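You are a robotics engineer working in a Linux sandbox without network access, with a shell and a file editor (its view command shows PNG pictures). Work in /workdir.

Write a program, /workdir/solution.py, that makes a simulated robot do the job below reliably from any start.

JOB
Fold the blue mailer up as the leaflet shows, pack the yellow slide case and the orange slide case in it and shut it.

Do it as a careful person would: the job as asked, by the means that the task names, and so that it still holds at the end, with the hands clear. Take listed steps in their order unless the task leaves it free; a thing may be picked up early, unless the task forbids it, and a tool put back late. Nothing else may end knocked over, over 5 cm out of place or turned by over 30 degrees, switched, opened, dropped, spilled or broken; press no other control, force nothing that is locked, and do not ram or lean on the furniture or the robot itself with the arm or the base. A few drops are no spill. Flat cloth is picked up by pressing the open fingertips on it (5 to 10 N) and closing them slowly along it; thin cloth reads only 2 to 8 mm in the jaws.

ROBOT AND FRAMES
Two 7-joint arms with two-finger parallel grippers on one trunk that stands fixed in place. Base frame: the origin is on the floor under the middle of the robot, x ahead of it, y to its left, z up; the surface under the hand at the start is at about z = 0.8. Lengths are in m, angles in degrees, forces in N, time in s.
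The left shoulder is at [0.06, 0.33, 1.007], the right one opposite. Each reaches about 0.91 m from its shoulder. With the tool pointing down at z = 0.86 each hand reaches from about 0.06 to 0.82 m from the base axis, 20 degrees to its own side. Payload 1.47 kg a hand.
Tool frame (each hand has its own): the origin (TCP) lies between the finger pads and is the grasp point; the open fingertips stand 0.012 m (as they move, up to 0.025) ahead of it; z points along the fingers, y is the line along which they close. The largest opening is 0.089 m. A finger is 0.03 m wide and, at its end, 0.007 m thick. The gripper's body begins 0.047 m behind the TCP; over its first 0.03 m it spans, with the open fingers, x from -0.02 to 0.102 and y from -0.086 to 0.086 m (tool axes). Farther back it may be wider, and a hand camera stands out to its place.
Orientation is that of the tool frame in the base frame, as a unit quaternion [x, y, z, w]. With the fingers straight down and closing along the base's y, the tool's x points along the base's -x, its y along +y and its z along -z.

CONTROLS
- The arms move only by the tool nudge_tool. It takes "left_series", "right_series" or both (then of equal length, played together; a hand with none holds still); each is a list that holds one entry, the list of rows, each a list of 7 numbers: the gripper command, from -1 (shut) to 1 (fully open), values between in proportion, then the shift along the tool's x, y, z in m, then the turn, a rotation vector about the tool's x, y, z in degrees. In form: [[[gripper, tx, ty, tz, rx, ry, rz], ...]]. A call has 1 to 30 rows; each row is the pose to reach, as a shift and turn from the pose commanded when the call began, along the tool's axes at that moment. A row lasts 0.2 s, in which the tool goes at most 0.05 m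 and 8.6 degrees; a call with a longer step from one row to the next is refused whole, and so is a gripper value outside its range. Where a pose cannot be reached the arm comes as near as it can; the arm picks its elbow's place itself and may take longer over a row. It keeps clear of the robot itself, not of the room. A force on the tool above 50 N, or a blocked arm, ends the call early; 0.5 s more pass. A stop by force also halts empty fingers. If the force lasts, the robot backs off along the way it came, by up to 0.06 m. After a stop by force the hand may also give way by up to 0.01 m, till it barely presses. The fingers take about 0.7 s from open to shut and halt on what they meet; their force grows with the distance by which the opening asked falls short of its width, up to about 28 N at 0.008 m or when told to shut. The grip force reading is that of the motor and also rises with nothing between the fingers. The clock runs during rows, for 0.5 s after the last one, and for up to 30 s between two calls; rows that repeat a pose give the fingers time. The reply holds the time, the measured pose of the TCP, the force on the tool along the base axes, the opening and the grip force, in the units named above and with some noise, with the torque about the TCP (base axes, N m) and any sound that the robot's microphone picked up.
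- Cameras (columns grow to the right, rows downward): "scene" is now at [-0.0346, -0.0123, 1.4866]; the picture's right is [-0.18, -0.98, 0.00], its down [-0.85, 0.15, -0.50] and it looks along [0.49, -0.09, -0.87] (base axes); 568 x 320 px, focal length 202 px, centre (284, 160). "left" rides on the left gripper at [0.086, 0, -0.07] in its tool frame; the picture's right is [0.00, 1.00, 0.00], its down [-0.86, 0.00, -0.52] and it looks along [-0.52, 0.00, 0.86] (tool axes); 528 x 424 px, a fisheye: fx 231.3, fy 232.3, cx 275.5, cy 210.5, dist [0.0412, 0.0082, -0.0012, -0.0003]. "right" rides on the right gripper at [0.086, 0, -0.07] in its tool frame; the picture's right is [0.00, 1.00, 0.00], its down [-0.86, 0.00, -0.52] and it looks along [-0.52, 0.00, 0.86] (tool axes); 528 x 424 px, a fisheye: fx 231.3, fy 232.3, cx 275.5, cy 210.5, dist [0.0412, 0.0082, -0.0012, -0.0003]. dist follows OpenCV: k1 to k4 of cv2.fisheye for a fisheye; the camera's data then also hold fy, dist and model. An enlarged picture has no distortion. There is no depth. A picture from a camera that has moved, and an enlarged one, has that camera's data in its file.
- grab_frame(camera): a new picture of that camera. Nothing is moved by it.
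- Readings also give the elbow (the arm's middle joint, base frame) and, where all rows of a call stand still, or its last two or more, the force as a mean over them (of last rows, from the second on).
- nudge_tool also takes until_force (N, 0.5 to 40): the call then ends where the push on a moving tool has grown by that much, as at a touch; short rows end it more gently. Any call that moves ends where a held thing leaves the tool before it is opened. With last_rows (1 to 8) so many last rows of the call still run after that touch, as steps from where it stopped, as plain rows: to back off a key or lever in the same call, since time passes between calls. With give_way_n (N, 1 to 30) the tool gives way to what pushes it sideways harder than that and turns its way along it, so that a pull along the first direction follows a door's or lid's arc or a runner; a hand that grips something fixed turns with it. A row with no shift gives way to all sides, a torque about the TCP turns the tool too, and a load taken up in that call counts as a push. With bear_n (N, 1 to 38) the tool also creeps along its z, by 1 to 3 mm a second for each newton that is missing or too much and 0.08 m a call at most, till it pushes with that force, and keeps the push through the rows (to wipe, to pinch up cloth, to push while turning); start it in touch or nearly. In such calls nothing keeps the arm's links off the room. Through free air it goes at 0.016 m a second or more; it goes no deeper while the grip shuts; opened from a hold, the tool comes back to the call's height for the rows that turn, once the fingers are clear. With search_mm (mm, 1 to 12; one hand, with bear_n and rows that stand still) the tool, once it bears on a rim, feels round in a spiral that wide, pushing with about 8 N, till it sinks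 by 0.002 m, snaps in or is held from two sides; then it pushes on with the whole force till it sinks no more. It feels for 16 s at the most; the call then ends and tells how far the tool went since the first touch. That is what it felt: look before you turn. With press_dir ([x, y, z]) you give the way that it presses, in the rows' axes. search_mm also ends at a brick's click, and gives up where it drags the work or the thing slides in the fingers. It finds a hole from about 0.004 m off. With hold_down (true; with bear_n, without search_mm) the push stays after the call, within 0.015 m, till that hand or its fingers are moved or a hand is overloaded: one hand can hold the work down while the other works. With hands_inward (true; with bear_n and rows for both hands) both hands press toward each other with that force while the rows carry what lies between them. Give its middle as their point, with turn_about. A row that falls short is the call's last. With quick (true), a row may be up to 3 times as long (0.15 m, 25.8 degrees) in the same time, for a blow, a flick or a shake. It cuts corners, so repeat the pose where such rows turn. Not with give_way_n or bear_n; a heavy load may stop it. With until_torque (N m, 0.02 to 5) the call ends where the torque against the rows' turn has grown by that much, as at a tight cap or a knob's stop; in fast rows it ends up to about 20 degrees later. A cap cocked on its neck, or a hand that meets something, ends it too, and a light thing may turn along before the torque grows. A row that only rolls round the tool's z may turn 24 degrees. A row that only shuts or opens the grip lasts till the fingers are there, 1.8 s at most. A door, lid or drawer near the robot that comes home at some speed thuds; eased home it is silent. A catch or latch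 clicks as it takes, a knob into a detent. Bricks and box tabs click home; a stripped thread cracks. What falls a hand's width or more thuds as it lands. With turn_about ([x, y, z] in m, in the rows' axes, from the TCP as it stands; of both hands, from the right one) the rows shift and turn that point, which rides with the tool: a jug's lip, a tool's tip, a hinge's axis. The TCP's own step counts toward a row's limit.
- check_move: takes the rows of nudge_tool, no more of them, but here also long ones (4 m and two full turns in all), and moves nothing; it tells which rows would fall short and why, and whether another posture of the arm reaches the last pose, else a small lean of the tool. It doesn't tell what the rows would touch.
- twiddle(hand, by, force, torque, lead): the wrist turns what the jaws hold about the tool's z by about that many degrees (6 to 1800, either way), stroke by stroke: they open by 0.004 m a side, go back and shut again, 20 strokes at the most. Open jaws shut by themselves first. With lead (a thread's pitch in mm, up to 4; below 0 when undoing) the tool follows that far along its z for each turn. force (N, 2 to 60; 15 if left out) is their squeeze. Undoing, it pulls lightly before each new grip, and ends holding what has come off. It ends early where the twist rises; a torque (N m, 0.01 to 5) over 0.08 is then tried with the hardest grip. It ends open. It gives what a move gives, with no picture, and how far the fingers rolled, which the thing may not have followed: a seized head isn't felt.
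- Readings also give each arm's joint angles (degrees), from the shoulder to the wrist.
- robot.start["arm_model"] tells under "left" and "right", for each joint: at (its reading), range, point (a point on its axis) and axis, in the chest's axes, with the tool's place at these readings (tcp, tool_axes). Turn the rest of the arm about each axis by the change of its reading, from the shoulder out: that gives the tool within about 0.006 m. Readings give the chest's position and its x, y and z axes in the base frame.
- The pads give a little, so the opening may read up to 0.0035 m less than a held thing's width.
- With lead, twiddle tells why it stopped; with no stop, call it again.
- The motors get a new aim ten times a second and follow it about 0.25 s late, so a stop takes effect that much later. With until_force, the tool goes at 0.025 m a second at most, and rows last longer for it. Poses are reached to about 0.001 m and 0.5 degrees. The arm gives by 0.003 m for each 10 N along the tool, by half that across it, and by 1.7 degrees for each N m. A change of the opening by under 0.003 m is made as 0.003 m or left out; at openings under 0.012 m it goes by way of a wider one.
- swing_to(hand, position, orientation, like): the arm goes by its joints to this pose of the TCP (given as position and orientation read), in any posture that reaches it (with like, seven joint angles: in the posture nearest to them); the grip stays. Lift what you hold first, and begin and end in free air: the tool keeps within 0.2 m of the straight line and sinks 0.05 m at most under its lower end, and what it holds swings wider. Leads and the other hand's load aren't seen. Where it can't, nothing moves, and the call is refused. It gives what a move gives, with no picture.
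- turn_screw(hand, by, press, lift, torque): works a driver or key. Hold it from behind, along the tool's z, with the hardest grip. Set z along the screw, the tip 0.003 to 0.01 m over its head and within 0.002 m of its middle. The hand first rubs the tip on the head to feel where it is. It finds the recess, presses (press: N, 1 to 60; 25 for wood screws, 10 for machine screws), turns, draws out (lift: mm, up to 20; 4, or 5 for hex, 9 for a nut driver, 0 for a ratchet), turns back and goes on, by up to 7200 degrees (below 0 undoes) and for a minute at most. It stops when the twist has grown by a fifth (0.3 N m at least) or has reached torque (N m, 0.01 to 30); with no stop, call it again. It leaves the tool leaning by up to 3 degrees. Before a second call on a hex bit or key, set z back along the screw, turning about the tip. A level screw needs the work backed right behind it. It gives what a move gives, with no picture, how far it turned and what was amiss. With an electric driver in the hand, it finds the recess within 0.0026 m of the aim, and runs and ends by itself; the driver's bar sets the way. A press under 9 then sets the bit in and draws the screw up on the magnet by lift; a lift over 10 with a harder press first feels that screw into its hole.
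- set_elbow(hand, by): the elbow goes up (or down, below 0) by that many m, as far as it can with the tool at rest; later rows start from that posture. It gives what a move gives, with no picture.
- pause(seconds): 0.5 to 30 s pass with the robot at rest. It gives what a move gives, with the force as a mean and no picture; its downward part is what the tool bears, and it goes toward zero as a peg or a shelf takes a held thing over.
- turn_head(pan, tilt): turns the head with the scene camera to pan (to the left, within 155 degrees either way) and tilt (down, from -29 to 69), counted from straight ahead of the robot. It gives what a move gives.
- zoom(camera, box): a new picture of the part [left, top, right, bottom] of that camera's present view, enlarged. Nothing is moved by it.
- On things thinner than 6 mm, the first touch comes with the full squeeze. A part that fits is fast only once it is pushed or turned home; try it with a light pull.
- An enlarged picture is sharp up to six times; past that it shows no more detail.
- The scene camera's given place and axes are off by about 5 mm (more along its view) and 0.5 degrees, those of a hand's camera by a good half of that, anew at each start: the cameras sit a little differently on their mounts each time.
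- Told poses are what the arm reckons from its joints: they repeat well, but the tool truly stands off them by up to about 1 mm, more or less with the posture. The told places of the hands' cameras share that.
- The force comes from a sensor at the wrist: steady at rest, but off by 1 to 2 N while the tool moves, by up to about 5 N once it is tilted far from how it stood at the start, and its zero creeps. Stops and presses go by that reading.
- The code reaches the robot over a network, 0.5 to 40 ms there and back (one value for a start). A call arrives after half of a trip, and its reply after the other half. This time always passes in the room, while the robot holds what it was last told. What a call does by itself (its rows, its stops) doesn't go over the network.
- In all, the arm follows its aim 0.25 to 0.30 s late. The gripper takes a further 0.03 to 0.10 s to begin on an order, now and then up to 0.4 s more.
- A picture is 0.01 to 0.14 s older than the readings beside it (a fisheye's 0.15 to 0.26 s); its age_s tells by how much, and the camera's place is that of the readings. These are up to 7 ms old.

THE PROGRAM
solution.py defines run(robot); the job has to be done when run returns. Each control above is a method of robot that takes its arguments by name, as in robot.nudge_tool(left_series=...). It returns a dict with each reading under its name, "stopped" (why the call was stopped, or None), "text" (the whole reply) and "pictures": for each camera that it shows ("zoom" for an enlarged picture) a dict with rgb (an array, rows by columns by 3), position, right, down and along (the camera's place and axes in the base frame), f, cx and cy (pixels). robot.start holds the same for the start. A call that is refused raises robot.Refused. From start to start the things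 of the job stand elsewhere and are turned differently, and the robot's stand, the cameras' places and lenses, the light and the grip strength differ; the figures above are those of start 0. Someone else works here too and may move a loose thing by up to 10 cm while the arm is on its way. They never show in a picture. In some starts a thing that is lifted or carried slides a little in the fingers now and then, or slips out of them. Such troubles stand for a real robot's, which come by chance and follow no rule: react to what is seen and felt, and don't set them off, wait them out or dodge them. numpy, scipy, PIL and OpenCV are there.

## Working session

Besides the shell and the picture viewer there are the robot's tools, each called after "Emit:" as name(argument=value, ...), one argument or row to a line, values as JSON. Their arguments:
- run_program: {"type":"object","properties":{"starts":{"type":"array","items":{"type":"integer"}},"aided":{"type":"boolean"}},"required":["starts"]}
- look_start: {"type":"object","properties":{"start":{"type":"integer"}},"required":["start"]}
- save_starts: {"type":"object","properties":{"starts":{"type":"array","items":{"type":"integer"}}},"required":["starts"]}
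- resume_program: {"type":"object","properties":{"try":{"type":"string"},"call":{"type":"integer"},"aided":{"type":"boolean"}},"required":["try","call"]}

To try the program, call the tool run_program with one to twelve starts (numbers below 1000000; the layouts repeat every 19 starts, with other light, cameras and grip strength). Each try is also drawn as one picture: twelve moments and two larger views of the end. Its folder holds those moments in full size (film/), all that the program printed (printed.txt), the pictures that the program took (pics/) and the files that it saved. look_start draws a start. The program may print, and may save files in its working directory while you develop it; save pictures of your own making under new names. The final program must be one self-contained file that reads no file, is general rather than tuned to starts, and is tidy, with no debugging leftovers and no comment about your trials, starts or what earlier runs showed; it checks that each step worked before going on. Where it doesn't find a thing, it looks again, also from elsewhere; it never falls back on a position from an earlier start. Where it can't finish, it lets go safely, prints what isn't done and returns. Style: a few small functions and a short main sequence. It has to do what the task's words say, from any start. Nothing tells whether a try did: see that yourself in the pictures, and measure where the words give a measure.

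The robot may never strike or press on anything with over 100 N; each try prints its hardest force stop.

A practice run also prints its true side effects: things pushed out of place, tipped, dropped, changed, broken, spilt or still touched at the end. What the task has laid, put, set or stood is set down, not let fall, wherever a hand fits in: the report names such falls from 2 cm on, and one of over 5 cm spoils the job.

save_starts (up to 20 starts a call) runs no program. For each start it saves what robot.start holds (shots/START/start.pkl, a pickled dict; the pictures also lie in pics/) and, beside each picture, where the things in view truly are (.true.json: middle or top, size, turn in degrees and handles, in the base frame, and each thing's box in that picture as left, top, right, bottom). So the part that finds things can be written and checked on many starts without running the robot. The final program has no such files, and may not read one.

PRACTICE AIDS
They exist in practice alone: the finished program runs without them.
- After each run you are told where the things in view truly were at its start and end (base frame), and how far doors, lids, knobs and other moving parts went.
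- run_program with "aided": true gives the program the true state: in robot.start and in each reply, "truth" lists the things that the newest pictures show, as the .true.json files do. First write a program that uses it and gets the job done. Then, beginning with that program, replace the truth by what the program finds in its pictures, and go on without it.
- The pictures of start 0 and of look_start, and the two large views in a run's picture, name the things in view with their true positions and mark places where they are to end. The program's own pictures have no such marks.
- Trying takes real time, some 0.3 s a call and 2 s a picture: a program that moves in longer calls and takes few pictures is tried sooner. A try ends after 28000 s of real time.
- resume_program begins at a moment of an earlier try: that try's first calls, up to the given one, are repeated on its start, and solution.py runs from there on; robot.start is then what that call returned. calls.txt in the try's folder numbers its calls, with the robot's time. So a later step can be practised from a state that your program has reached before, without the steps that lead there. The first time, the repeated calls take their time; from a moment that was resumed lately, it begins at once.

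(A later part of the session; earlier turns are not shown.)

```bash
cd /workdir && cmp solution.py old/final_078.py && echo same && wc -l solution.py && ls runs | tail -20 && cat mont.py
```

```text
same
979 solution.py
072_start274
072_start275
072_start279
073_start78
074_start78
075_start266
076_start266
077_start266
078_start280
078_start281
078_start282
078_start283
078_start284
078_start285
078_start286
078_start287
078_start288
078_start289
078_start290
078_start291
import sys
from PIL import Image
def mont(files,out,cols=2,scale=1.0):
    ims=[Image.open(f).convert('RGB') for f in files]
    ims=[m.resize((int(m.width*scale),int(m.height*scale)),Image.LANCZOS) for m in ims]
    w=max(m.width for m in ims);h=max(m.height for m in ims)
    rows=(len(ims)+cols-1)//cols
    W=Image.new('RGB',(w*cols,h*rows))
    for i,m in enumerate(ims): W.paste(m,((i%cols)*w,(i//cols)*h))
    W.save(out)
if __name__=='__main__':
    mont(sys.argv[4:],sys.argv[1],int(sys.argv[2]),float(sys.argv[3]))
```

```bash
cd /workdir && ls runs/078_start287 && cat runs/078_start287/printed.txt | head -50 && grep -n -i "force\|stop" runs/078_start287/calls.txt | grep -i "stop" | cut -c1-220 | head -40
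```

```text
calls.txt
film
film.png
pics
printed.txt
solution.py
```

```bash
cd /workdir && wc runs/078_start287/calls.txt && head -5 runs/078_start287/calls.txt | cut -c1-300; grep -n -i "50\|overload\|blocked" runs/078_start287/calls.txt | cut -c1-200 | head -20; ls runs/078_start287/pics | tail -30
```

```text
 388 1552 8676 runs/078_start287/calls.txt
1 0.1 s grab_frame
2 0.1 s grab_frame
3 0.1 s grab_frame
4 3.5 s nudge_tool
5 5.3 s swing_to
50:50 65.4 s nudge_tool
150:150 295.6 s nudge_tool
250:250 467.0 s nudge_tool
266:266 505.4 s nudge_tool
267:267 506.6 s nudge_tool
268:268 506.6 s grab_frame
269:269 508.8 s nudge_tool
270:270 509.9 s nudge_tool
271:271 509.9 s grab_frame
290:290 550.9 s nudge_tool
350:350 639.7 s nudge_tool
359:359 650.1 s nudge_tool
360:360 650.1 s grab_frame
366_right.json
366_right.png
369_right.json
369_right.png
372_right.json
372_right.png
375_right.json
375_right.png
381_right.json
381_right.png
383_right.json
383_right.png
391_right.json
391_right.png
394_right.json
394_right.png
397_right.json
397_right.png
400_right.json
400_right.png
403_right.json
403_right.png
406_right.json
406_right.png
428_right.json
428_right.png
431_right.json
431_right.png
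434_right.json
434_right.png
```

```bash
cd /workdir && cat solution.py | sed -n 1,330p
```

```text
"""Folds the blue mailer, packs the two slide cases in it and shuts it. Lengths in mm, angles in degrees.

The mailer's frame has its origin under the middle of the base, y toward the lid and x away from the robot.
A hand's pose is the array (x, y, z of the TCP, yaw, lean vector, finger gap).
"""
import re

import cv2
import numpy as np
from scipy.optimize import least_squares
from scipy.spatial.transform import Rotation as Rot

X, Y, Z = np.eye(3)
OTHER = {'left': 'right', 'right': 'left'}
SIDE = {'left': 1, 'right': -1}
TRAVEL_HEIGHT = 135
ENOUGH_EDGE_POINTS = 38
EAR_SPLAY = -15  # Folding a side far over bends its ears outward.


class Unfinished(Exception):
    pass


# ---------------------------------------------------------------- arms

def turn(axis, degrees):
    return Rot.from_rotvec(np.radians(degrees) * np.asarray(axis, float))


def wrap(degrees, period=360):
    return (degrees + period / 2) % period - period / 2


def swing(flat, up, angle):
    """A panel's direction and its outer normal at a fold angle."""
    c, s = np.cos(np.radians(angle)), np.sin(np.radians(angle))
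    return flat * c + up * s, flat * s - up * c


def attitude(yaw, lean):
    """Fingers down, turned by yaw, with the wrist leant toward the vector lean."""
    return turn(np.cross(Z, lean), 1) * turn(Z, yaw) * turn(Y, 180)


def tip_length(gap):
    return np.sqrt(55.0 ** 2 - (gap / 2 - 8) ** 2) - 29.4


def pose(point, yaw, lean, gap, pad=None):
    """Hand pose with the fingertips' middle at point, or the inner face of the finger on the side pad."""
    hand = attitude(yaw, lean)
    tcp = point - tip_length(gap) * hand.apply(Z)
    if pad is not None:
        tcp = tcp - gap / 2 * np.sign(hand.apply(Y) @ pad) * hand.apply(Y)
    return np.r_[tcp, yaw, lean, gap]


def shifted(hand_pose, by):
    return hand_pose + np.r_[by, np.zeros(5)]


class Arms:
    """Keeps the poses that the hands were last told, and turns waypoints into rows."""

    def __init__(self, robot):
        self.robot, self.reply, self.clicks, self.bearing = robot, robot.start, 0, {}
        self.mount = {camera: np.zeros(6) for camera in ('left', 'right', 'scene')}
        self.cast = {camera: np.ones(3) for camera in self.mount}
        self.zero = {hand: np.zeros(3) for hand in OTHER}
        self.aim = {hand: np.r_[np.zeros(7), self.gap(hand)] for hand in OTHER}
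        self.aim = {hand: self.measured(hand) for hand in OTHER}

    def position(self, hand):
        return 1000 * np.array(self.reply[hand + '_position'])

    def gap(self, hand):
        return 1000 * self.reply[hand + '_finger_gap']

    def force(self, hand):
        return self.reply[hand + '_force'] - self.zero[hand]

    def measured(self, hand):
        reached, aim = Rot.from_quat(self.reply[hand + '_orientation']), self.aim[hand]
        up = -reached.apply(Z)
        lean = np.r_[up[:2], 0] * np.degrees(1 / np.sinc(np.arccos(min(up[2], 1)) / np.pi))
        yaw = -(attitude(0, lean).inv() * reached).as_rotvec(degrees=True)[2]
        return np.r_[self.position(hand), aim[3] + wrap(yaw - aim[3]), lean, aim[7]]

    def rows(self, hand, poses):
        start = self.aim[hand]
        back = attitude(start[3], start[4:7]).inv()
        return [np.r_[np.clip(p[7] / 44.5 - 1, -1, 1), back.apply(p[:3] - start[:3]) / 1000,
                      (back * attitude(p[3], p[4:7])).as_rotvec(degrees=True)].tolist() for p in poses]

    def plan(self, ways, step):
        """Equally many poses for each hand, at most step apart, through the waypoints."""
        now, path = self.aim, {hand: [] for hand in ways}
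        for i in range(max(map(len, ways.values()))):
            goal = {hand: way[min(i, len(way) - 1)] for hand, way in ways.items()}
            size = max(max(np.linalg.norm(c[:3]) / step, (abs(c[3]) + np.linalg.norm(c[4:7])) / 8.4)
                       for c in (goal[hand] - now[hand] for hand in ways))
            for hand in ways:
                path[hand] += list(np.linspace(now[hand], goal[hand], int(size) + 2)[1:])
            now = goal
        return path

    def move(self, ways, step=40, rest=0, **options):
        """Leads the hands through their waypoints, and tells whether nothing stopped them."""
        path = {hand: poses + poses[-1:] * rest for hand, poses in self.plan(ways, step).items()}
        while any(path.values()):
            part = {hand: poses[:30] for hand, poses in path.items()}
            self.reply = self.robot.nudge_tool(**{h + '_series': [self.rows(h, p)] for h, p in part.items()}, **options)
            self.clicks += ' '.join(re.findall('heard:.*', self.reply['text'])).count('click')
            stop = self.reply['stopped']
            row = int((re.findall(r'row (\d+)', stop) or [1])[0]) if stop else 30
            self.aim.update({hand: poses[:row][-1] for hand, poses in part.items()})
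            path = {hand: poses[row:] or poses[-1:] * bool(stop) for hand, poses in path.items()}
            if stop:  # A stop makes both hands' measured poses their aims, so a holding hand must press anew.
                idle = {hand: [self.aim[hand]] for hand in OTHER if hand not in path}
                self.aim = {hand: self.measured(hand) for hand in OTHER}
                if 'left the tool' not in stop:
                    return False
                path = self.plan({**idle, **path}, step)
        return True

    def raise_elbow(self, hand, goal):
        """Swings the arm to goal with the elbow on top, if it has drifted to where the shoulder's range runs out."""
        first, _, third, elbow, _, wrist, roll = self.reply[hand + '_joint angles']
        if abs(third) > 30:
            self.reply = self.robot.swing_to(hand=hand, position=(goal[:3] / 1000).tolist(),
                                             orientation=attitude(goal[3], goal[4:7]).as_quat().tolist(),
                                             like=[first + third, 0, 0, elbow, 0, wrist, roll])

    def shift(self, hand, by, step=3, **options):
        return self.move({hand: [shifted(self.aim[hand], by)]}, step, **options)

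    def press(self, hand, force):
        """Bears down with the force, and keeps the push straight."""
        self.bearing = {hand: force}
        for _ in range(9):
            excess = self.force(hand) - force * Z
            if np.linalg.norm(excess) < 3:
                break
            self.shift(hand, 0.27 * excess)
        if self.force(hand)[2] < force / 2:
            raise Unfinished('the holding hand does not bear on the mailer')

    def keep_hold(self):
        for hand, force in self.bearing.items():
            if self.force(hand)[2] < force / 2:
                self.press(hand, force)

    def ease_off(self, hand):
        self.bearing = {}
        self.move({hand: [shifted(self.measured(hand), 8 * Z)]}, 5)

    def settle(self, hand, limit):
        """Makes up for the arm's give, with no more force than limit."""
        goal = self.aim[hand][:3]
        for _ in range(5):
            short = goal - self.position(hand)
            if np.linalg.norm(short) < 1.2 or np.linalg.norm(self.force(hand)) > limit:
                break
            self.shift(hand, short * min(1, 3.5 / np.linalg.norm(short)))


# ---------------------------------------------------------------- shapes

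def mirrored(half):
    return half + [(-x, y) for x, y in half[::-1]]


# Panels of the blank: parent, direction away from the crease, distance of the crease, outline.
PANELS = {
    'base': (None, X, 0, mirrored([(76.5, -76.5), (76.5, 76.5)])),
    'front wall': ('base', -Y, 76.5, mirrored([(78, -121.5), (78, -76.5)])),
    'wall top': ('front wall', -Y, 121.5, mirrored([(74, -128), (74, -121.5)])),
    'inner wall': ('wall top', -Y, 128, mirrored([(71, -172), (74, -128)])),
    'back wall': ('base', Y, 76.5, mirrored([(76.5, 76.5), (76.5, 122)])),
    'lid': ('back wall', Y, 122, mirrored([(72, 122), (72, 264.5)])),
    'tuck': ('lid', Y, 264.5, mirrored([(67, 264.5), (55, 301)]))}
ENDS = {'near': -1, 'far': 1}
PANELS.update({
    f'{end} {part}': (parent, flat, crease, [(sign * x, y) for x, y in corners[::sign]])
    for end, sign in ENDS.items() for part, parent, flat, crease, corners in (
        ('side', 'base', sign * X, 76.5, [(76.5, -74), (121.5, -74), (121.5, 74), (76.5, 74)]),
        ('back ear', end + ' side', Y, 74, [(80, 74), (120, 74), (120, 105), (110, 125.5), (80, 125.5)]),
        ('front ear', end + ' side', -Y, 73.5, [(80, -132), (110, -132), (120, -113), (120, -73.5), (80, -73.5)]),
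        ('wing', 'lid', sign * X, 72, [(72, 129), (88, 138), (101, 152), (108.5, 168), (108.5, 243), (72, 257)]))})
CASE = np.array([103, 54, 17])


def mailer_faces(place, angles):
    """Both faces of every panel, each anticlockwise seen from outside; place is x, y, z, yaw."""
    frames, faces = {None: (turn(Z, place[3]).as_matrix(), place[:3] + 1.5 * Z)}, []
    for name, (parent, flat, crease, corners) in PANELS.items():
        axes, origin = frames[parent]
        fold = cv2.Rodrigues(np.radians(angles.get(name, 0)) * np.array([flat[1], -flat[0], 0]))[0]
        axes, origin = frames[name] = axes @ fold, origin + axes @ (flat - fold @ flat) * crease
        middle = origin + np.array(corners) @ axes.T[:2]
        faces += [middle + 1.5 * axes[:, 2], middle[::-1] - 1.5 * axes[:, 2]]
    return faces


def case_faces(case):
    """The faces of a slide case, given as x, y, z, yaw and the x and y of its lean."""
    top = np.array([(1, 1, 1), (-1, 1, 1), (-1, -1, 1), (1, -1, 1)]) / 2
    cube = [np.roll(face, axis, 1) for face in (top, top[::-1] - Z) for axis in range(3)]
    return list(attitude(case[3], np.r_[case[4:], 0]).apply(np.vstack(cube) * CASE).reshape(6, 4, 3) + case[:3])


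class Box:
    """What is known of the mailer: its place and the angles of its creases."""

    def __init__(self):
        self.place, self.angles = np.array([400, 0, 815.0, 0]), dict.fromkeys(list(PANELS)[1:], 0.0)

    def way(self, vector):
        return turn(Z, self.place[3]).apply(vector)

    def at(self, points):
        return self.place[:3] + self.way(points)

    def local(self, points):
        return turn(Z, -self.place[3]).apply(points - self.place[:3])

    def pose(self, point, yaw, lean=0 * Z, gap=0, pad=None):
        return pose(self.at(point), yaw + self.place[3], self.way(lean), gap, None if pad is None else self.way(pad))


# ---------------------------------------------------------------- sight

def tint(rgb, cast, colour):
    """How strongly each pixel has the colour, whatever its brightness; from 0.25 on it counts."""
    rgb = cv2.GaussianBlur(rgb.astype(np.float32), (0, 0), 0.7)
    r, g, b = cv2.split(np.float32(rgb / cast))
    if colour == 'blue':
        return np.maximum(0, (b - r) / (b + r + 20))
    red, green, bright = (r - g) / (r + g + 20), (g - b) / (g + b + 20), np.clip(r / 40 - 1.75, 0, 1)
    if colour == 'yellow':
        too_green, too_red = np.maximum(0, 0.07 - red) * (rgb[..., 0] < 240), np.maximum(0, red - 0.17)
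        hue = 6 * green - 9 * red - 60 * too_green - 40 * too_red
    else:
        hue = 8 * red - 1.2 * green - 0.8 - 15 * np.maximum(0, 0.3 * red - green)
    return bright * np.maximum(0, hue)


class View:
    """One colour of a picture; mount is the shift and turn by which the camera is off its told place."""

    def __init__(self, picture, colour, mount, cast):
        self.picture, self.colour, self.mount, self.tint = picture, colour, mount, tint(picture['rgb'], cast, colour)

    def camera(self):
        axes = np.array([self.picture[key] for key in ('right', 'down', 'along')])
        eye = 1000 * self.picture['position'] + self.mount[:3] @ axes
        return eye, cv2.Rodrigues(np.radians(self.mount[3:]))[0] @ axes

    def project(self, points):
        lens, (eye, axes) = self.picture, self.camera()
        seen = (points - eye) @ axes.T
        off = np.linalg.norm(seen[..., :2], axis=-1, keepdims=True) + 1e-9
        angle = np.minimum(np.arctan2(off, seen[..., 2:]), 1.55)
        radius = angle * np.polyval([*lens['dist'][::-1], 1], angle ** 2) if 'dist' in lens else np.tan(angle)
        return seen[..., :2] / off * radius * (lens['f'], lens.get('fy', lens['f'])) + (lens['cx'], lens['cy']) - 0.5

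    def read(self, pixels):
        return cv2.remap(self.tint, pixels.astype(np.float32), None, cv2.INTER_LINEAR)

    def cast(self, points):
        """The camera's colour cast, judged by points that are grey."""
        colours = cv2.remap(self.picture['rgb'], np.float32(self.project(points)[None]), None, cv2.INTER_LINEAR)[0]
        grey = np.median(colours[colours.min(1) > 30], axis=0)
        return grey / grey.mean()

    def share(self, points):
        return (self.read(self.project(points)[None]) > 0.25).mean()


def normed(vectors):
    return vectors / (np.linalg.norm(vectors, axis=1, keepdims=True) + 1e-9)


def grid(ranges):
    return np.mgrid[ranges].reshape(3, -1).T


def look(arms, colour, cameras=OTHER):
    return [View(arms.robot.grab_frame(camera=c)['pictures'][c], colour, arms.mount[c], arms.cast[c]) for c in cameras]


def hidden(points, eye, faces):
    """Which of the points lie behind one of the faces."""
    covered, rays = np.zeros(len(points), bool), points - eye
    for face, normal in faces:
        share = (face[0] - eye) @ normal / (rays @ normal - 1e-9)
        inward = np.cross(normal, np.roll(face, -1, 0) - face)
        within = (eye + share[:, None] * rays) @ inward.T > (face * inward).sum(1)
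        covered |= within.all(1) & (share > 0) & (share < 0.995)
    return covered


def outline(view, faces):
    """Points along the visible edges: their blends of the corners, their pixels, and the way into their faces."""
    corners, eye = np.vstack(faces), view.camera()[0]
    unit, blends, facing, first = np.eye(len(corners)), [np.zeros((0, 2, len(corners)))], [], 0
    for face in faces:
        normal, ray = np.cross(face[1] - face[0], face[2] - face[1]), eye - face.mean(0)
        slant = normal @ ray / np.linalg.norm(normal) / np.linalg.norm(ray)
        if slant > 0:
            facing.append((face, normal))
        if not 0 < slant < 0.08:
            for a, b in zip(first + np.arange(len(face)), first + np.roll(np.arange(len(face)), -1)):
                shares = np.linspace(0, 1, int(np.linalg.norm(corners[b] - corners[a]) / 5) + 1)[1:-1]
                blends.append(unit[a] + (shares[:, None] + (0, 0.01))[..., None] * (unit[b] - unit[a]))
        first += len(face)
    blends = np.concatenate(blends)
    points, further = (blends @ corners).transpose(1, 0, 2)
    pixels, ray = view.project(points), normed(points - eye)
    inward = normed((view.project(further) - pixels)[:, ::-1] * (1, -1))
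    shown = ~hidden(points, eye, facing) & ((pixels > 5) & (pixels + 5 < view.tint.shape[::-1])).all(1)
    if view.colour == 'blue':  # A crease, with more card just beyond it, makes no edge in the colour.
        shown &= ~hidden(points + 3 * normed(np.cross(ray, further - points)) + 12 * ray, eye, facing)
    return blends[shown, 0], pixels[shown], inward[shown]


def edges(view, faces, reach):
    """The outline, moved to where the colour begins within reach pixels of it."""
    blends, pixels, inward = outline(view, faces)
```

```bash
cd /workdir && sed -n 330,660p solution.py
```

```text
    blends, pixels, inward = outline(view, faces)
    if not len(pixels):
        return blends, pixels, inward
    steps = np.arange(-reach, reach + 0.1, 0.5)
    inner, outer = (view.read(pixels[:, None] + (steps[:, None] + off) * inward[:, None]) for off in (1.5, -1.5))
    rise = np.maximum(inner - outer, 0) * (inner > 0.25)
    best = steps[np.argmax(rise * (1 - 0.4 * abs(steps) / reach), axis=1)]
    near = rise ** 4 * (abs(steps - best[:, None]) <= 1.5) + 1e-12
    found = (near.max(1) > 0.12 ** 4) & (abs(best) < reach)
    return blends[found], (pixels + (near @ steps / near.sum(1))[:, None] * inward)[found], inward[found]


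def agreement(views, faces):
    """How long a stretch of the colour's edges the outline lies on, in steps of 8 pixels."""
    return sum(len(np.unique(edges(view, faces, 2)[1] // 8, axis=0)) for view in views)


def fit(views, shape, guess, spread, reaches=(10, 6, 4, 3)):
    """The values, within about spread of guess, at which the faces shape(values) match the views."""
    def values(change):
        return guess + change @ np.diag(spread)[spread > 0]

    def misses(change):
        corners = np.vstack(shape(values(change)))
        off = np.concatenate([((view.project(blends @ corners) - pixels) * inward).sum(1)
                              for view, (blends, pixels, inward) in zip(views, found)])
        return np.r_[np.sign(off) * reach / 5 * np.sqrt(np.log1p((5 * off / reach) ** 2)), change]
    change = np.zeros((spread > 0).sum())
    for reach in reaches:
        faces = shape(values(change))
        found = [edges(view, faces, reach) for view in views]
        change = least_squares(misses, change, max_nfev=8).x
    return values(change)


def search(views, faces, height, yaws):
    """Scans the table for the footprint of the faces; gives x, y, z, yaw and the share that has the colour."""
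    table = np.stack(np.mgrid[100:850:4, -700:800:4, height:height + 1:2], -1)[:, :, 0]
    plan = np.max([view.read(view.project(table)) for view in views], 0)
    plan = cv2.morphologyEx(np.clip(4 * plan - 0.4, 0, 1), cv2.MORPH_CLOSE, np.ones((11, 11)))
    half, best = int(abs(np.vstack(faces)).max() / 3) + 5, (-np.inf,)
    for yaw in yaws:
        stamp = np.zeros((2 * half + 1,) * 2, np.float32)
        for face in faces:
            cv2.fillConvexPoly(stamp, np.rint(turn(Z, yaw).apply(face)[:, 1::-1] / 4 + half).astype(np.int32), 1)
        score = cv2.filter2D(plan, -1, (2 * stamp - cv2.dilate(stamp, np.ones((7, 7)))) / stamp.sum())
        best = max(best, (score.max(), *table.reshape(-1, 3)[score.argmax()], yaw))
    return np.array(best[1:], float), best[0]


def best_shift(view, faces):
    """The level shift that lays the outline best on the colour's edges, and how well it does."""
    blends, _, inward = outline(view, faces)
    shifts = grid(np.s_[-110:111:5, -110:111:5, 0:1])
    pixels = view.project(blends @ np.vstack(faces) + shifts[:, None])
    score = np.clip(view.read(pixels + 3 * inward) - view.read(pixels - 3 * inward), 0, 0.3).sum(1)
    return score.max(), shifts[score.argmax()].tolist()


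def survey(box, views, *creases):
    """Measures the mailer's place and the named creases' angles; tells whether the views show the mailer."""
    def shape(values):
        return mailer_faces(values[:4], dict(zip(box.angles, values[4:])))

    def score(values):
        return agreement(views, shape(values)) / len(views)

    def refined(values, slide, reaches):
        play = [8 if name in creases else 0.7 * (angle > 20) for name, angle in box.angles.items()]
        return fit(views, shape, values, np.r_[slide, slide, 0, slide / 4, play], reaches)
    angles = list(box.angles.values())
    (_, shift), yaw = max((best_shift(views[0], mailer_faces(box.place + (0, 0, 0, yaw), box.angles)), yaw)
                          for yaw in range(-20, 21, 4))
    kept, moved = (refined(np.r_[box.place + by, angles], 5, (10, 6, 4)) for by in (0, np.r_[shift, yaw]))
    values = moved if score(moved) > 1.2 * score(kept) else kept
    for name in creases:
        index = 4 + list(box.angles).index(name)
        trials = [np.r_[values[:index], angle, values[index + 1:]] for angle in range(-18, 121, 3)]
        values = max([values] + trials, key=lambda trial: score(trial) - abs(trial[index] - box.angles[name]) / 6)
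    values = refined(values, 2, (6, 3))
    if score(values) < ENOUGH_EDGE_POINTS:
        return False
    box.place, box.angles = values[:4], dict(zip(box.angles, values[4:]))
    return True


# ---------------------------------------------------------------- moves that the steps share

def travel(arms, box, goals):
    """Takes the hands up, across and down to their goals in free air, and zeroes their forces there."""
    arms.keep_hold()
    above = {hand: shifted(goal, Z * max(0, box.place[2] + TRAVEL_HEIGHT - goal[2])) for hand, goal in goals.items()}
    free = arms.move({hand: [shifted(arms.aim[hand], Z * max(0, top[2] - arms.aim[hand][2])), top]
                      for hand, top in above.items()}, rest=1)
    for hand in goals:
        if free and len(goals) == 2:
            arms.raise_elbow(hand, above[hand])
        if (abs(arms.measured(hand) - arms.aim[hand]) > (2, 2, 2, 0.8, 0.8, 0.8, 1, 1)).any():
            arms.aim[hand] = arms.measured(hand)
    if not (free and arms.move({hand: [above[hand], goal] for hand, goal in goals.items()}, 30, rest=1)):
        raise Unfinished('a hand is blocked on its way')
    arms.zero.update({hand: np.array(arms.reply[hand + '_force']) for hand in goals})


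def lookout(box, hand, y, yaw=270):
    """From here the hand's camera looks along the mailer, or across it with a yaw of 180."""
    return box.pose((0, y, 110), yaw * SIDE[hand])


def inspect(arms, box, hand, y, expected, yaw=270):
    """Surveys the mailer from two places above y, after creases were folded to about the expected angles."""
    box.angles.update(expected)
    for higher in (0, 110):
        views = []
        for aside in (0 * X, 70 * box.way(X if yaw == 270 else -Y)):
            travel(arms, box, {hand: shifted(lookout(box, hand, y, yaw), aside + higher * Z)})
            views += look(arms, 'blue', [hand])
        if survey(box, views, *expected):
            return
    raise Unfinished('the mailer is not to be seen')


def hold(arms, box, hand, y, lean, force, watch):
    """Pins the mailer down at y with shut fingers, while the other hand looks on from above watch."""
    def at(height):
        return box.pose((0, y, height + 6 * np.sin(np.radians(lean))), 180 * SIDE[hand], lean * SIDE[hand] * Y)
    for _ in range(3):
        travel(arms, box, {hand: at(110), OTHER[hand]: lookout(box, OTHER[hand], watch)})
        if not survey(box, look(arms, 'blue', [OTHER[hand]])):
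            inspect(arms, box, OTHER[hand], watch, {})
        travel(arms, box, {hand: at(6)})
        arms.press(hand, force)
        if survey(box, look(arms, 'blue', [OTHER[hand]])) and np.linalg.norm(arms.position(hand) - at(3)[:3]) < 15:
            return
        arms.ease_off(hand)
    raise Unfinished('the mailer does not stay under the holding hand')


def pry(arms, box, hand, yaw, hinge, flat, length):
    """Bends a flat panel up by the friction of a pad on its edge, so that the edge stays off the board."""
    def at(angle, inward, height):
        along, normal = swing(flat, Z, angle)
        return box.pose(hinge + (length - inward) * along + 1.5 * normal + height * Z, yaw, 5 * flat, 45, flat)
    outward = box.way(flat)
    travel(arms, box, {hand: at(0, -7, 8)})
    for _ in range(2):
        arms.move({hand: [at(0, -7, -2.5)]}, 4)
        floor, push = min(2, arms.position(hand)[2] - at(0, -7, 0)[2]) - 1.2, 5.5
        arms.move({hand: [at(0, push, floor)]}, 3)
        while arms.force(hand) @ outward < 13 and push < 13:
            push += min(4, (14.5 - arms.force(hand) @ outward) / 1.6)
            arms.move({hand: [at(0, push, floor)]}, 3)
        arms.move({hand: [at(angle, push, floor) for angle in np.linspace(4, 48, 7)]})
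        caught = arms.force(hand) @ outward > 3
        arms.move({hand: [shifted(arms.aim[hand], 10 * outward), at(24, -7, 0), at(0, -7, 6)]}, 8)
        if caught:
            return


def fold(arms, box, name, y, watch, peak, dwell, wanted):
    """With the left hand, folds a flat panel over to peak, till it springs back to no less than wanted."""
    _, flat, crease, corners = PANELS[name]
    hinge, length = crease * flat + (0, y, 1.5), max(np.array(corners) @ flat[:2]) - crease
    yaw, steepest = 270 if flat[0] else 180, 25 if 'side' in name else 14

    def at(angle):
        along, normal = swing(flat, Z, angle)
        lean, edge = np.interp(angle, (80, 150), (5, steepest)), hinge + length * along + 1.5 * normal
        if angle < 84:
            margin = np.interp(angle, (50, 84), (5, 0))
            point = edge - min(8 + margin, edge[2] - 1) * Z - margin * flat
        else:
            point = edge - 8 * along + 6 * max(0, np.sin(np.radians(angle + lean - 180))) * normal
        return box.pose(point, yaw, lean * flat, 45, flat)
    for _ in range(7):
        start = max(12, box.angles[name] - 25)
        if box.angles[name] > 25:
            travel(arms, box, {'left': shifted(at(start), 7 * box.way(flat))})
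            peak, dwell = peak + 5, dwell * 1.5
        else:
            pry(arms, box, 'left', yaw, hinge, flat, length)
        arms.move({'left': [at(angle) for angle in np.linspace(start, peak, int((peak - start) / 9))]}, 10)
        arms.settle('left', 17)
        bent = np.linalg.norm(arms.force('left')) > 1.8
        arms.robot.pause(seconds=min(dwell, 30) if bent else 0.5)
        arms.move({'left': [at(angle) for angle in np.linspace(peak - 10, 0.4 * peak, 6)]})
        box.angles.update({ear: EAR_SPLAY * bent for ear, (parent, *_) in PANELS.items() if parent == name})
        inspect(arms, box, 'left', watch, {name: wanted + 5 if bent else 15})
        if box.angles[name] >= wanted:
            return
    if box.angles[name] < wanted - 12:
        raise Unfinished(f'the {name} does not stay folded')


# ---------------------------------------------------------------- the blank

def find_blank(arms, box):
    """Finds the blank, feels its height, and learns from its outline how the hand cameras sit."""
    def shape(values):
        arms.mount['left'][:], arms.mount['right'][:] = values[4:10], values[10:]
        return mailer_faces(values[:4], {})
    spread = np.r_[10, 10, 10, 3, np.tile(np.repeat((3, 0.3), 3), 2)]
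    for attempt in range(3):
        views = look(arms, 'blue', arms.mount)
        place, share = search(views, mailer_faces(np.zeros(4), {}), box.place[2], range(-30, 31, 3))
        if share < 0.7:
            travel(arms, box, {h: box.pose((-60, SIDE[h] * (200 + 100 * attempt), 300), 0, gap=45) for h in OTHER})
            continue
        box.place, views = place, views[:2]
        for yaw in (90, 180, 270):
            travel(arms, box, {h: box.pose((0, 60 + 170 * SIDE[h], 110), yaw * SIDE[h], gap=45) for h in OTHER})
            views += look(arms, 'blue')
        values = fit(views, shape, np.r_[place, np.zeros(12)], spread, (20, 12, 6, 3))
        if min(agreement([view], shape(values)) for view in views[2:]) < ENOUGH_EDGE_POINTS:
            continue
        box.place = values[:4]
        travel(arms, box, {'right': box.pose((0, -40, 13), -270)})
        if arms.shift('right', -22 * Z, 1.5, until_force=3):
            continue
        values[2], spread[2] = arms.position('right')[2] - tip_length(0) - 3, 0
        values[4:] = 0
        values = fit(views, shape, values, spread, (14, 8, 4, 3))
        shape(values)
        box.place = values[:4]
        board = box.at(grid(np.s_[-132:133:264, -200:300:5, 0:1]))
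        arms.cast.update({hand: view.cast(board) for hand, view in zip(OTHER, views[-2:])})
        return
    raise Unfinished('the blank is not to be found')


def make_room(arms, box):
    """Draws the blank away from a case that lies where a finger has to go."""
    for _ in range(2):
        inspect(arms, box, 'right', -110, {})
        views = look(arms, 'yellow', ['right']) + look(arms, 'orange', ['right'])
        if all(view.share(box.at(grid(np.s_[-25:26:2, -202:-177:2, 18:19]))) < 0.03 for view in views):
            return
        hold(arms, box, 'right', -40, 30, 10, 150)
        arms.shift('right', box.way(26 * Y), 5)
        box.place[:3] += box.way(21 * Y)
        arms.ease_off('right')


def fold_sides(arms, box):
    hold(arms, box, 'right', -40, 35, 32, 90)
    for end in ENDS:
        fold(arms, box, end + ' side', 30, 50, 149, 12, 82)


def fold_ear(arms, box, hand, name):
    """Leads shut fingers round the crease of an ear, which stands on its edge."""
    sign, flat = ENDS[name.split()[0]], PANELS[name][1]

    def at(angle):
        along, normal = swing(flat, -sign * X, angle)
        finger = max(abs(normal[:2]) @ (6, 15), abs(normal[:2]) @ (12.5, 8))
        return box.pose((77.5 * sign, 0, 10) + 74 * flat + 34 * along + (1.5 + finger) * normal, 270 * SIDE[hand])
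    start, peak = box.angles[name] - 27, 150 if box.angles[name] < 40 else 162
    travel(arms, box, {hand: at(start)})
    arms.move({hand: [at(angle) for angle in np.linspace(start + 10, peak, 16)]})
    arms.robot.pause(seconds=4)
    arms.move({hand: [at(angle) for angle in np.linspace(peak - 15, 55, 5)]})


def fold_ears(arms, box, hand, part):
    for _ in range(4):
        ears = [name for name in PANELS if part in name and box.angles[name] < 70]
        if not ears:
            return
        for name in ears:
            fold_ear(arms, box, hand, name)
        inspect(arms, box, hand, 50 * SIDE[hand], dict.fromkeys(ears, 85))
    raise Unfinished(f'a {part} does not stay in')


def turn_ears_in(arms, box):
    fold_ears(arms, box, 'left', 'back ear')
    arms.ease_off('right')
    hold(arms, box, 'left', 48, 35, 32, -80)
    fold_ears(arms, box, 'right', 'front ear')


# ---------------------------------------------------------------- the front wall

LOCKED = {'near side': 89, 'far side': 89, 'near front ear': 89.5, 'far front ear': 89.5,
          'front wall': 89.5, 'wall top': 82, 'inner wall': 97}
SPRUNG = {'front wall': 55, 'wall top': 40, 'inner wall': 40}


def front_pose(box, y, z, lean, gap=0, pad=None):
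    """The right hand on the mailer's middle line, its wrist leant toward the front."""
    return box.pose((0, y, z), -180, -lean * Y, gap, pad)


def raise_front(arms, box):
    """Lifts the front wall by the edge of the inner wall, so that a finger gets under it."""
    def at(wall, knee, inward=6.2):
        _, y, z = (0, -76.5, 1.5) + 48 * swing(-Y, Z, wall)[0] + 47.5 * swing(-Y, Z, wall + knee)[0]
        return front_pose(box, y + inward, max(z - 9, 2.7), 22, 45, -Y)
    arc = ((0, 10), (4, 17), (9, 22), (16, 27), (25, 30), (35, 34), (45, 37), (55, 38))
    for _ in range(5):
        pry(arms, box, 'right', -180, np.array([0, -121.5, 1.5]), -Y, 50.5)
        arms.move({'right': [at(0, 10, -4)] + [at(*angles) for angles in arc]}, 8)
        arms.move({'right': [front_pose(box, y, z, 22, 45, -Y) for y, z in ((-150, 60), (-165, 90))]}, 15)
        inspect(arms, box, 'right', -120, {'front wall': 28, 'inner wall': 15})
        if box.angles['front wall'] > 18:
            return
    raise Unfinished('the front wall does not come up')


def crease_top(arms, box, way, dwell):
    """Pushes the front wall upright from below, goes over it by way, and presses the wall top flat on the ears."""
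    for _ in range(3):
        travel(arms, box, {'right': front_pose(box, -172, 12, 35)})
        push = [front_pose(box, y, way[0][1] - lower, 35) for y, lower in ((-125, 32), (-105, 18), (-86.5, 8))]
        if arms.move({'right': push}, 8) and arms.move({'right': [front_pose(box, *point) for point in way]}, 3):
            break
        inspect(arms, box, 'right', -120, {'front wall': 45})
    else:
        raise Unfinished('the front wall jams')
    for z in (40, 36, 32, 28):
        arms.move({'right': [front_pose(box, way[-1][0], z, 0)]}, 3, rest=4)
        if arms.position('right')[2] < front_pose(box, 0, 48.3, 0)[2]:
            break
    arms.robot.pause(seconds=dwell)


def roll_pose(box, angle, lean, gap=None, along=28):
    """The right hand astride the front wall, its inner finger on the inner wall, which is rolled over by angle."""
    down, normal = swing(-Y, Z, 90 + angle)
    across, up = swing(Y, Z, lean)[0], swing(Y, Z, lean + 90)[0]
```

```bash
cd /workdir && sed -n 660,980p solution.py
```

```text
    across, up = swing(Y, Z, lean)[0], swing(Y, Z, lean + 90)[0]
    finger = max(0, -6 * across @ normal, -(12.5 * across + 8 * up) @ normal)
    _, y, z = (0, -76.5, 46.5) + 6.5 * swing(-Y, Z, 90 + angle / 2)[0] + along * down + (1.5 + finger) * normal
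    return front_pose(box, y, z, lean, (y + 78) / across[1] if gap is None else gap, Y)


def pinch_pose(box, gap, depth, lean=12):
    """The right hand leant inward, its outer pad reaching depth down past the front wall's upper edge."""
    _, y, z = (0, -78, 47) - depth * swing(Z, Y, lean)[0]
    return np.r_[front_pose(box, y, z, -lean, max(gap, (-68.5 - y) / np.cos(np.radians(lean))), -Y)[:7], gap]


def straddle_front(arms, box, again):
    """Creases the wall top and gets astride it. Once the inner wall has been bent, the way over the top is lower."""
    if again:
        crease_top(arms, box, ((-82, 46, 35), (-78, 51, 35), (-72, 53, 22), (-67, 52, 8), (-65, 46, 0)), 20)
        travel(arms, box, {'right': shifted(roll_pose(box, 90, 25), box.way(-35 * Y))})
    else:
        over = ((-83, 60, 35), (-75, 66, 25), (-66, 64, 12), (-66, 57, 0), (-68, 50, 0), (-69, 45, 0))
        crease_top(arms, box, over, 4)
        opening = ((80, 0, 0, 9), (80, 0, 64, 14), (80, 25, 64, 22))
        arms.move({'right': [roll_pose(box, *stage) for stage in opening]}, 4, rest=2)


def roll_front(arms, box):
    """Rolls the inner wall in; a low, slanting pinch lifts its tabs over the base, and they drop into their slots.

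    Tells whether the fingers closed on both walls lying together.
    """
    arms.move({'right': [roll_pose(box, *stage) for stage in ((90, 25), (110, 20), (130, 12), (145, 5))]}, 3)
    for _ in range(4):
        for stage in ((33, 28), (27, 29), (21, 28), (14, 27), (7, 26)):
            arms.move({'right': [pinch_pose(box, *stage)]}, 3, rest=1)
        if arms.gap('right') < 16:
            break
    doubled = 10 < arms.gap('right') < 16
    for stage in ((12, 30), (16, 33), (20, 33)):
        arms.move({'right': [pinch_pose(box, *stage)]}, 3, rest=1)
    arms.move({'right': [front_pose(box, -70, z, 0, 40) for z in (22, 60)]}, 10)
    return doubled


def fold_front(arms, box):
    raise_front(arms, box)
    arms.clicks = 0
    for attempt in range(3):
        straddle_front(arms, box, attempt > 0)
        doubled = roll_front(arms, box)
        box.angles.update(LOCKED)
        inspect(arms, box, 'right', -30, {'front wall': 89} if doubled else SPRUNG, 180)
        if doubled and box.angles['front wall'] > 70:
            break
    else:
        raise Unfinished('the tabs are not in their slots')
    box.angles.update(LOCKED)
    for z in (42, 37, 32):
        arms.move({'right': [front_pose(box, -69, 60, 0)]}, 20)
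        arms.move({'right': [front_pose(box, -69, z, 0)]}, 3, rest=2)
        if arms.clicks >= 2:
            break


# ---------------------------------------------------------------- the lid

def push_away(arms, box, distance):
    """Slides the mailer away from the robot, with two fingers on its near side."""
    arms.ease_off('right')
    travel(arms, box, {'right': box.pose((-101, 45, 25), -180, gap=45)})
    arms.shift('right', box.way((8 + distance) * X), 6)
    arms.shift('right', box.way(-8 * X), 6)
    box.place[:3] += box.way(distance * X)


def crease_lid(arms, box):
    """Folds the wings square, and the tuck only half way: its spring is what keeps the lid shut."""
    arms.ease_off('left')
    hold(arms, box, 'right', 168, 30, 32, 290)
    fold(arms, box, 'far wing', 226, 260, 176, 6, 90)
    if box.place[0] < 355:  # The left arm cannot fold up tightly enough to reach a wing just below its shoulder.
        push_away(arms, box, 362 - box.place[0])
        hold(arms, box, 'right', 168, 30, 32, 290)
    fold(arms, box, 'near wing', 226, 260, 176, 6, 90)
    fold(arms, box, 'tuck', 0, 260, 92, 0.5, 33)


def raise_back(arms, box):
    """Wedges a slanting finger under the lid and pushes lid and back wall upright."""
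    def at(y, z):
        return box.pose((0, y, z), 180, 45 * Y)
    for _ in range(3):
        arms.ease_off('right')
        hold(arms, box, 'right', -25, 12, 20, 200)
        travel(arms, box, {'left': at(315, 6)})
        arms.move({'left': [at(278, 5), at(268, 10), at(254, 13)]}, 6)
        wedge = [(67.5, -24.5) + 187 * swing(Y, Z, angle)[0][1:] for angle in (20, 30, 40, 50)]
        push = [(76.5, 1.5) + radius * swing(Y, Z, angle)[0][1:] for radius, angle in ((130, 58), (100, 75), (85, 90))]
        arms.move({'left': [at(*point) for point in wedge + push]}, 12)
        arms.robot.pause(seconds=4)
        arms.move({'left': [at(120, 70), at(200, 55)]}, 15)
        arms.ease_off('right')
        inspect(arms, box, 'right', 10, {'back wall': 45}, 180)
        if box.angles['back wall'] > 30:
            return
        arms.move({'left': [at(330, 30)]})
    raise Unfinished('the back wall does not come up')


def lid_pose(box, opening, wall=90):
    """The left hand astride the lid's crease: one finger behind the back wall, one on the lid, open by opening."""
    lean = min(45, opening + 13)
    (along, normal), across = swing(Y, Z, 180 - opening), swing(-Y, Z, lean)[0]
    point = (0, 76.5, 1.5) + 45.5 * swing(Y, Z, wall)[0] + 52 * along + (1.5 + max(0, -6 * across @ normal)) * normal
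    return box.pose(point, 180, lean * Y, max(55, (point[1] - 78) / across[1]), -Y)


def fence_pose(box, y, z, lean=0):
    """The right hand with the narrow sides of its fingers toward the mailer, their corners at y, z."""
    return box.pose((0, y, z) - 15 * swing(Y, Z, lean)[0], -270, -lean * Y, 40)


def lower_lid(arms, box, dwell):
    """The left hand lowers the lid; the right one braces the front wall, then leads the tuck in behind it.

    Tells whether the lid was felt to go all the way down.
    """
    travel(arms, box, {'right': fence_pose(box, -88, 40, 40)})
    arms.move({'right': [fence_pose(box, -78.5, 40, 40)], 'left': [lid_pose(box, 135, 45)]}, 10, rest=2)
    stages = ((115, 62), (100, 78), (88, 88), (70,), (55,), (40,), (30,), (22,))
    arms.move({'left': [lid_pose(box, *stage) for stage in stages]}, 6)
    arms.move({'right': [fence_pose(box, *point) for point in ((-95, 42, 40), (-106, 60, 20), (-102, 76))]}, 10)
    arc = [(-57, 89.5) + 36.5 * swing(-Y, -Z, angle - 22)[0][1:] for angle in (45, 60, 75, 90, 100)]
    arms.move({'right': [fence_pose(box, *point) for point in arc]}, 3)
    arms.move({'right': [fence_pose(box, -66, 51)], 'left': [lid_pose(box, 16), lid_pose(box, 7)]}, 2)
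    arms.settle('left', 12)
    arms.move({'right': [fence_pose(box, -90, 55)]}, 4)
    arms.move({'left': [lid_pose(box, -2)]}, 2)
    down = arms.position('left')[2] < lid_pose(box, -2)[2] + 5
    arms.robot.pause(seconds=dwell)
    arms.move({'left': [shifted(arms.aim['left'], box.way(way)) for way in ((0, 8, 10), (0, 120, 40))]}, 8)
    return down


def shut(arms, box):
    for dwell in (8, 16, 30):
        inspect(arms, box, 'right', -30, {}, 180)
        down = lower_lid(arms, box, dwell)
        travel(arms, box, {'right': lookout(box, 'right', -30, 180)})
        if look(arms, 'orange', ['right'])[0].share(box.at(grid(np.s_[-50:51:4, -50:1:4, 21:22]))) > 0.1:
            box.angles.update({'back wall': 60, 'lid': 50})
            continue
        box.angles.update({'back wall': 87, 'tuck': 87})
        inspect(arms, box, 'right', 0, {'lid': 93}, 180)
        if down and box.angles['lid'] > 85:
            return
    raise Unfinished('the lid does not stay shut')


# ---------------------------------------------------------------- the slide cases

CLEAR_OF_WALL = -160  # From this y on, a finger fits between a case and the front wall.


def grasp_pose(case, height, gap):
    """The right hand across the case, with the tips of the shut grip at height over its middle."""
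    yaw, lean = wrap(case[3], 180) - 180, np.r_[case[4:], 0]
    return np.r_[pose(case[:3] - height * attitude(yaw, lean).apply(Z), yaw, lean, CASE[1])[:7], gap]


def fit_case(views, guess):
    """The case's pose near guess, flat, propped or steep, or None if the last view does not bear it out."""
    def fitted(start, reaches, tilt=10):
        return fit(views, case_faces, start, np.array([10, 10, 8, 8, tilt, tilt]), reaches)
    x, y, z, yaw, *_ = fitted(np.r_[guess, 0, 0], (14, 8, 5, 3))
    flat = fitted(np.r_[x, y, z, yaw, 0, 0], (5, 4, 3), 0)
    leans = [turn(Z, yaw + side).apply(X)[:2] for side in range(0, 360, 90)]
    propped = [fitted(np.r_[x, y, guess[2], yaw, 20 * lean], (5, 4, 3)) for lean in leans]
    steep = [fitted(np.r_[guess[:3] + 20 * Z, yaw, 50 * lean], (20, 12, 6, 3)) for lean in leans[1::2]]
    case = max(flat, *propped, *steep, key=lambda case: agreement(views, case_faces(case)) - np.hypot(*case[4:]) / 2)
    return case if agreement(views[-1:], case_faces(case)) > 30 else None


def find_case(arms, box, colour, watch):
    """Looks for a slide case from above watch, then from other places, and measures it from two sides."""
    for attempt, (x, y) in enumerate(((0, watch), (0, -150), (-40, -380), (60, -280), (-60, -200), (0, -50))):
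        travel(arms, box, {'right': box.pose((x, y, 170), -180, gap=72)})
        views = look(arms, colour, ['right'])
        spot, share = search(views, case_faces(np.zeros(6)), box.place[2] + 14, range(0, 180, 6))
        if share > 0.45:
            guess, aside = spot - (0, 0, 7, 0), attempt % 3 * 25 * (Z - X)
            travel(arms, box, {'right': shifted(grasp_pose(np.r_[guess, 0, 0], 70, 72), aside)})
            case = fit_case(views + look(arms, colour, ['right']), guess)
            if case is not None:
                return case
    raise Unfinished(f'the {colour} slide case is not to be found')


def holds_case(arms):
    return abs(arms.gap('right') - CASE[1]) < 6 and arms.reply['right_grip_force'] > 8


def held_at(arms, colour):
    """The middle of the case that is held level; the hand's own place if the case is hard to make out."""
    hand, views = arms.aim['right'], look(arms, colour, ['right'])
    spot, share = search(views, case_faces(np.zeros(6)), hand[2] - 15, hand[3:4])
    case = fit(views, case_faces, np.r_[spot - (0, 0, 6, 0), 0, 0], np.array([10, 10, 6, 4, 0, 0]), (20, 12, 6, 4))
    return case[:3] if share > 0.45 else hand[:3]


def open_grip(arms, gap):
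    arms.move({'right': [np.r_[arms.aim['right'][:7], gap]]}, rest=3)


def pick(arms, box, colour, case, gap):
    """Feels what the case lies on, lifts it by the upper half of its sides, and puts it back if it is held askew."""
    arms.move({'right': [grasp_pose(case, 45, gap), grasp_pose(case, 16, gap)]}, 15)
    arms.move({'right': [grasp_pose(case, -25, gap)]}, 3, until_force=4)
    felt = arms.position('right')[2] - tip_length(gap) + CASE[2] / 2
    if felt < case[2] + 12:
        case = np.r_[case[:2], min(case[2], felt), case[3:]]
        arms.move({'right': [grasp_pose(case, -1, gap)]}, 5)
        arms.move({'right': [grasp_pose(case, -1, 47)]}, rest=3)
    if holds_case(arms):
        level = np.r_[case[:2], box.place[2] + 75, case[3], 0, 0]
        arms.move({'right': [grasp_pose(case, 15, 47), grasp_pose(level, -1, 47)]}, 12)
    if holds_case(arms):
        if np.linalg.norm(held_at(arms, colour)[:2] - case[:2]) < 25:
            return True
        arms.move({'right': [grasp_pose(case, 15, 47)]}, 12)
        arms.move({'right': [grasp_pose(case, -1, 47)]}, 5, until_force=8)
    open_grip(arms, gap)
    return False


def place(arms, box, colour, y):
    """Carries the case just over the front wall and sets it down at y, or on the board if it catches on a wall."""
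    def at(x, y, z):
        return np.r_[box.pose((x, y, z), -180, gap=CASE[1])[:7], 47]
    arms.move({'right': [at(0, CLEAR_OF_WALL, 74)]}, 25)
    if not holds_case(arms):
        return
    x = -np.clip(box.local(held_at(arms, colour))[0], -55, 55)
    arms.move({'right': [at(x, CLEAR_OF_WALL, 74), at(x, -24, 74)]}, 25)
    if holds_case(arms):
        arms.move({'right': [at(x, -20, 35), at(x, y, 25)] * (y > 0) + [at(x, y, 9.5)]}, 5, until_force=8)
    if holds_case(arms) and arms.position('right')[2] > at(x, y, 38)[2]:
        arms.move({'right': [at(x, -24, 74), at(x, CLEAR_OF_WALL, 74)]}, 25)
        arms.move({'right': [at(x, CLEAR_OF_WALL, 5)]}, 5, until_force=8)
    open_grip(arms, 60)
    arms.shift('right', 25 * Z, 10)


def slide(arms, box, case, by):
    """Presses the fingertips on the case and draws it along; one that leans comes down flat."""
    travel(arms, box, {'right': pose(np.r_[case[:2], box.place[2] + 80], box.place[3] - 270, 0 * Z, 28)})
    arms.shift('right', -87 * Z, until_force=3)
    arms.shift('right', box.way(by), bear_n=6)
    arms.shift('right', 15 * Z, 5, rest=1)
    arms.aim['right'] = arms.measured('right')


def lies_packed(box, case, y):
    """Whether the case lies at y on the mailer's base, clear of where the wings, the tuck and the lid go."""
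    corners = box.local(np.vstack(case_faces(case))) - (0, y, 0)
    return (abs(corners) < (63, 36, 42)).all()


def pack(arms, box, colour, y):
    """Picks and places the case till it is seen to lie at y; where the fingers have no room, it is slid instead."""
    watch, missed = -250, np.inf
    for gap in (72, 72, 72) + (61, 72) * 3:
        inspect(arms, box, 'right', 0, {}, 180)
        case = find_case(arms, box, colour, watch)
        if lies_packed(box, case, y):
            return
        spot, steep = box.local(case[:3]) * (1, 1, 0), np.hypot(*case[4:]) > 40
        off, stuck, missed = abs(spot).max(), np.linalg.norm(spot - missed) < 8, np.inf
        if off < 72 and (steep or np.linalg.norm(spot - y * Y) > 4):
            slide(arms, box, case, y * Y - spot)
        elif off >= 72 and (steep or stuck or off < 145):
            slide(arms, box, case, min(-15, CLEAR_OF_WALL - spot[1]) * Y)
        elif pick(arms, box, colour, case, 61 if off < 72 else gap):
            place(arms, box, colour, y)
        else:
            missed = spot
        watch = -80 if box.local(arms.position('right'))[1] > -72 else -250
    raise Unfinished(f'the {colour} slide case does not lie flat in the mailer')


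def withdraw(arms, box):
    """Sets down a case that is still held, and takes the hands clear."""
    if holds_case(arms):
        arms.shift('right', Z * (box.place[2] - arms.aim['right'][2]), 5, until_force=6)
    arms.move({hand: [np.r_[arms.measured(hand)[:7], arms.gap(hand) + 8]] for hand in OTHER}, rest=2)
    arms.move({hand: [shifted(arms.aim[hand], (0, 0, 40)), shifted(arms.aim[hand], (0, 50 * SIDE[hand], 90))]
               for hand in OTHER}, 20)


# ---------------------------------------------------------------- the job

STEPS = [('find the blank', find_blank),
         ('make room for the fingers', make_room),
         ('fold the sides up', fold_sides),
         ('turn the ears in', turn_ears_in),
         ('roll and lock the front wall', fold_front),
         ('fold the wings and the tuck', crease_lid),
         ('raise the back wall', raise_back),
         ('pack the yellow slide case', lambda arms, box: pack(arms, box, 'yellow', 41)),
         ('pack the orange slide case', lambda arms, box: pack(arms, box, 'orange', -24)),
         ('shut the lid', shut)]


def run(robot):
    arms, box = Arms(robot), Box()
    for number, (_, step) in enumerate(STEPS):
        try:
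            step(arms, box)
        except (Unfinished, robot.Refused) as reason:
            print(f'Stopped: {reason}. Not done:', ', '.join(title for title, _ in STEPS[number:]))
            break
    withdraw(arms, box)
```

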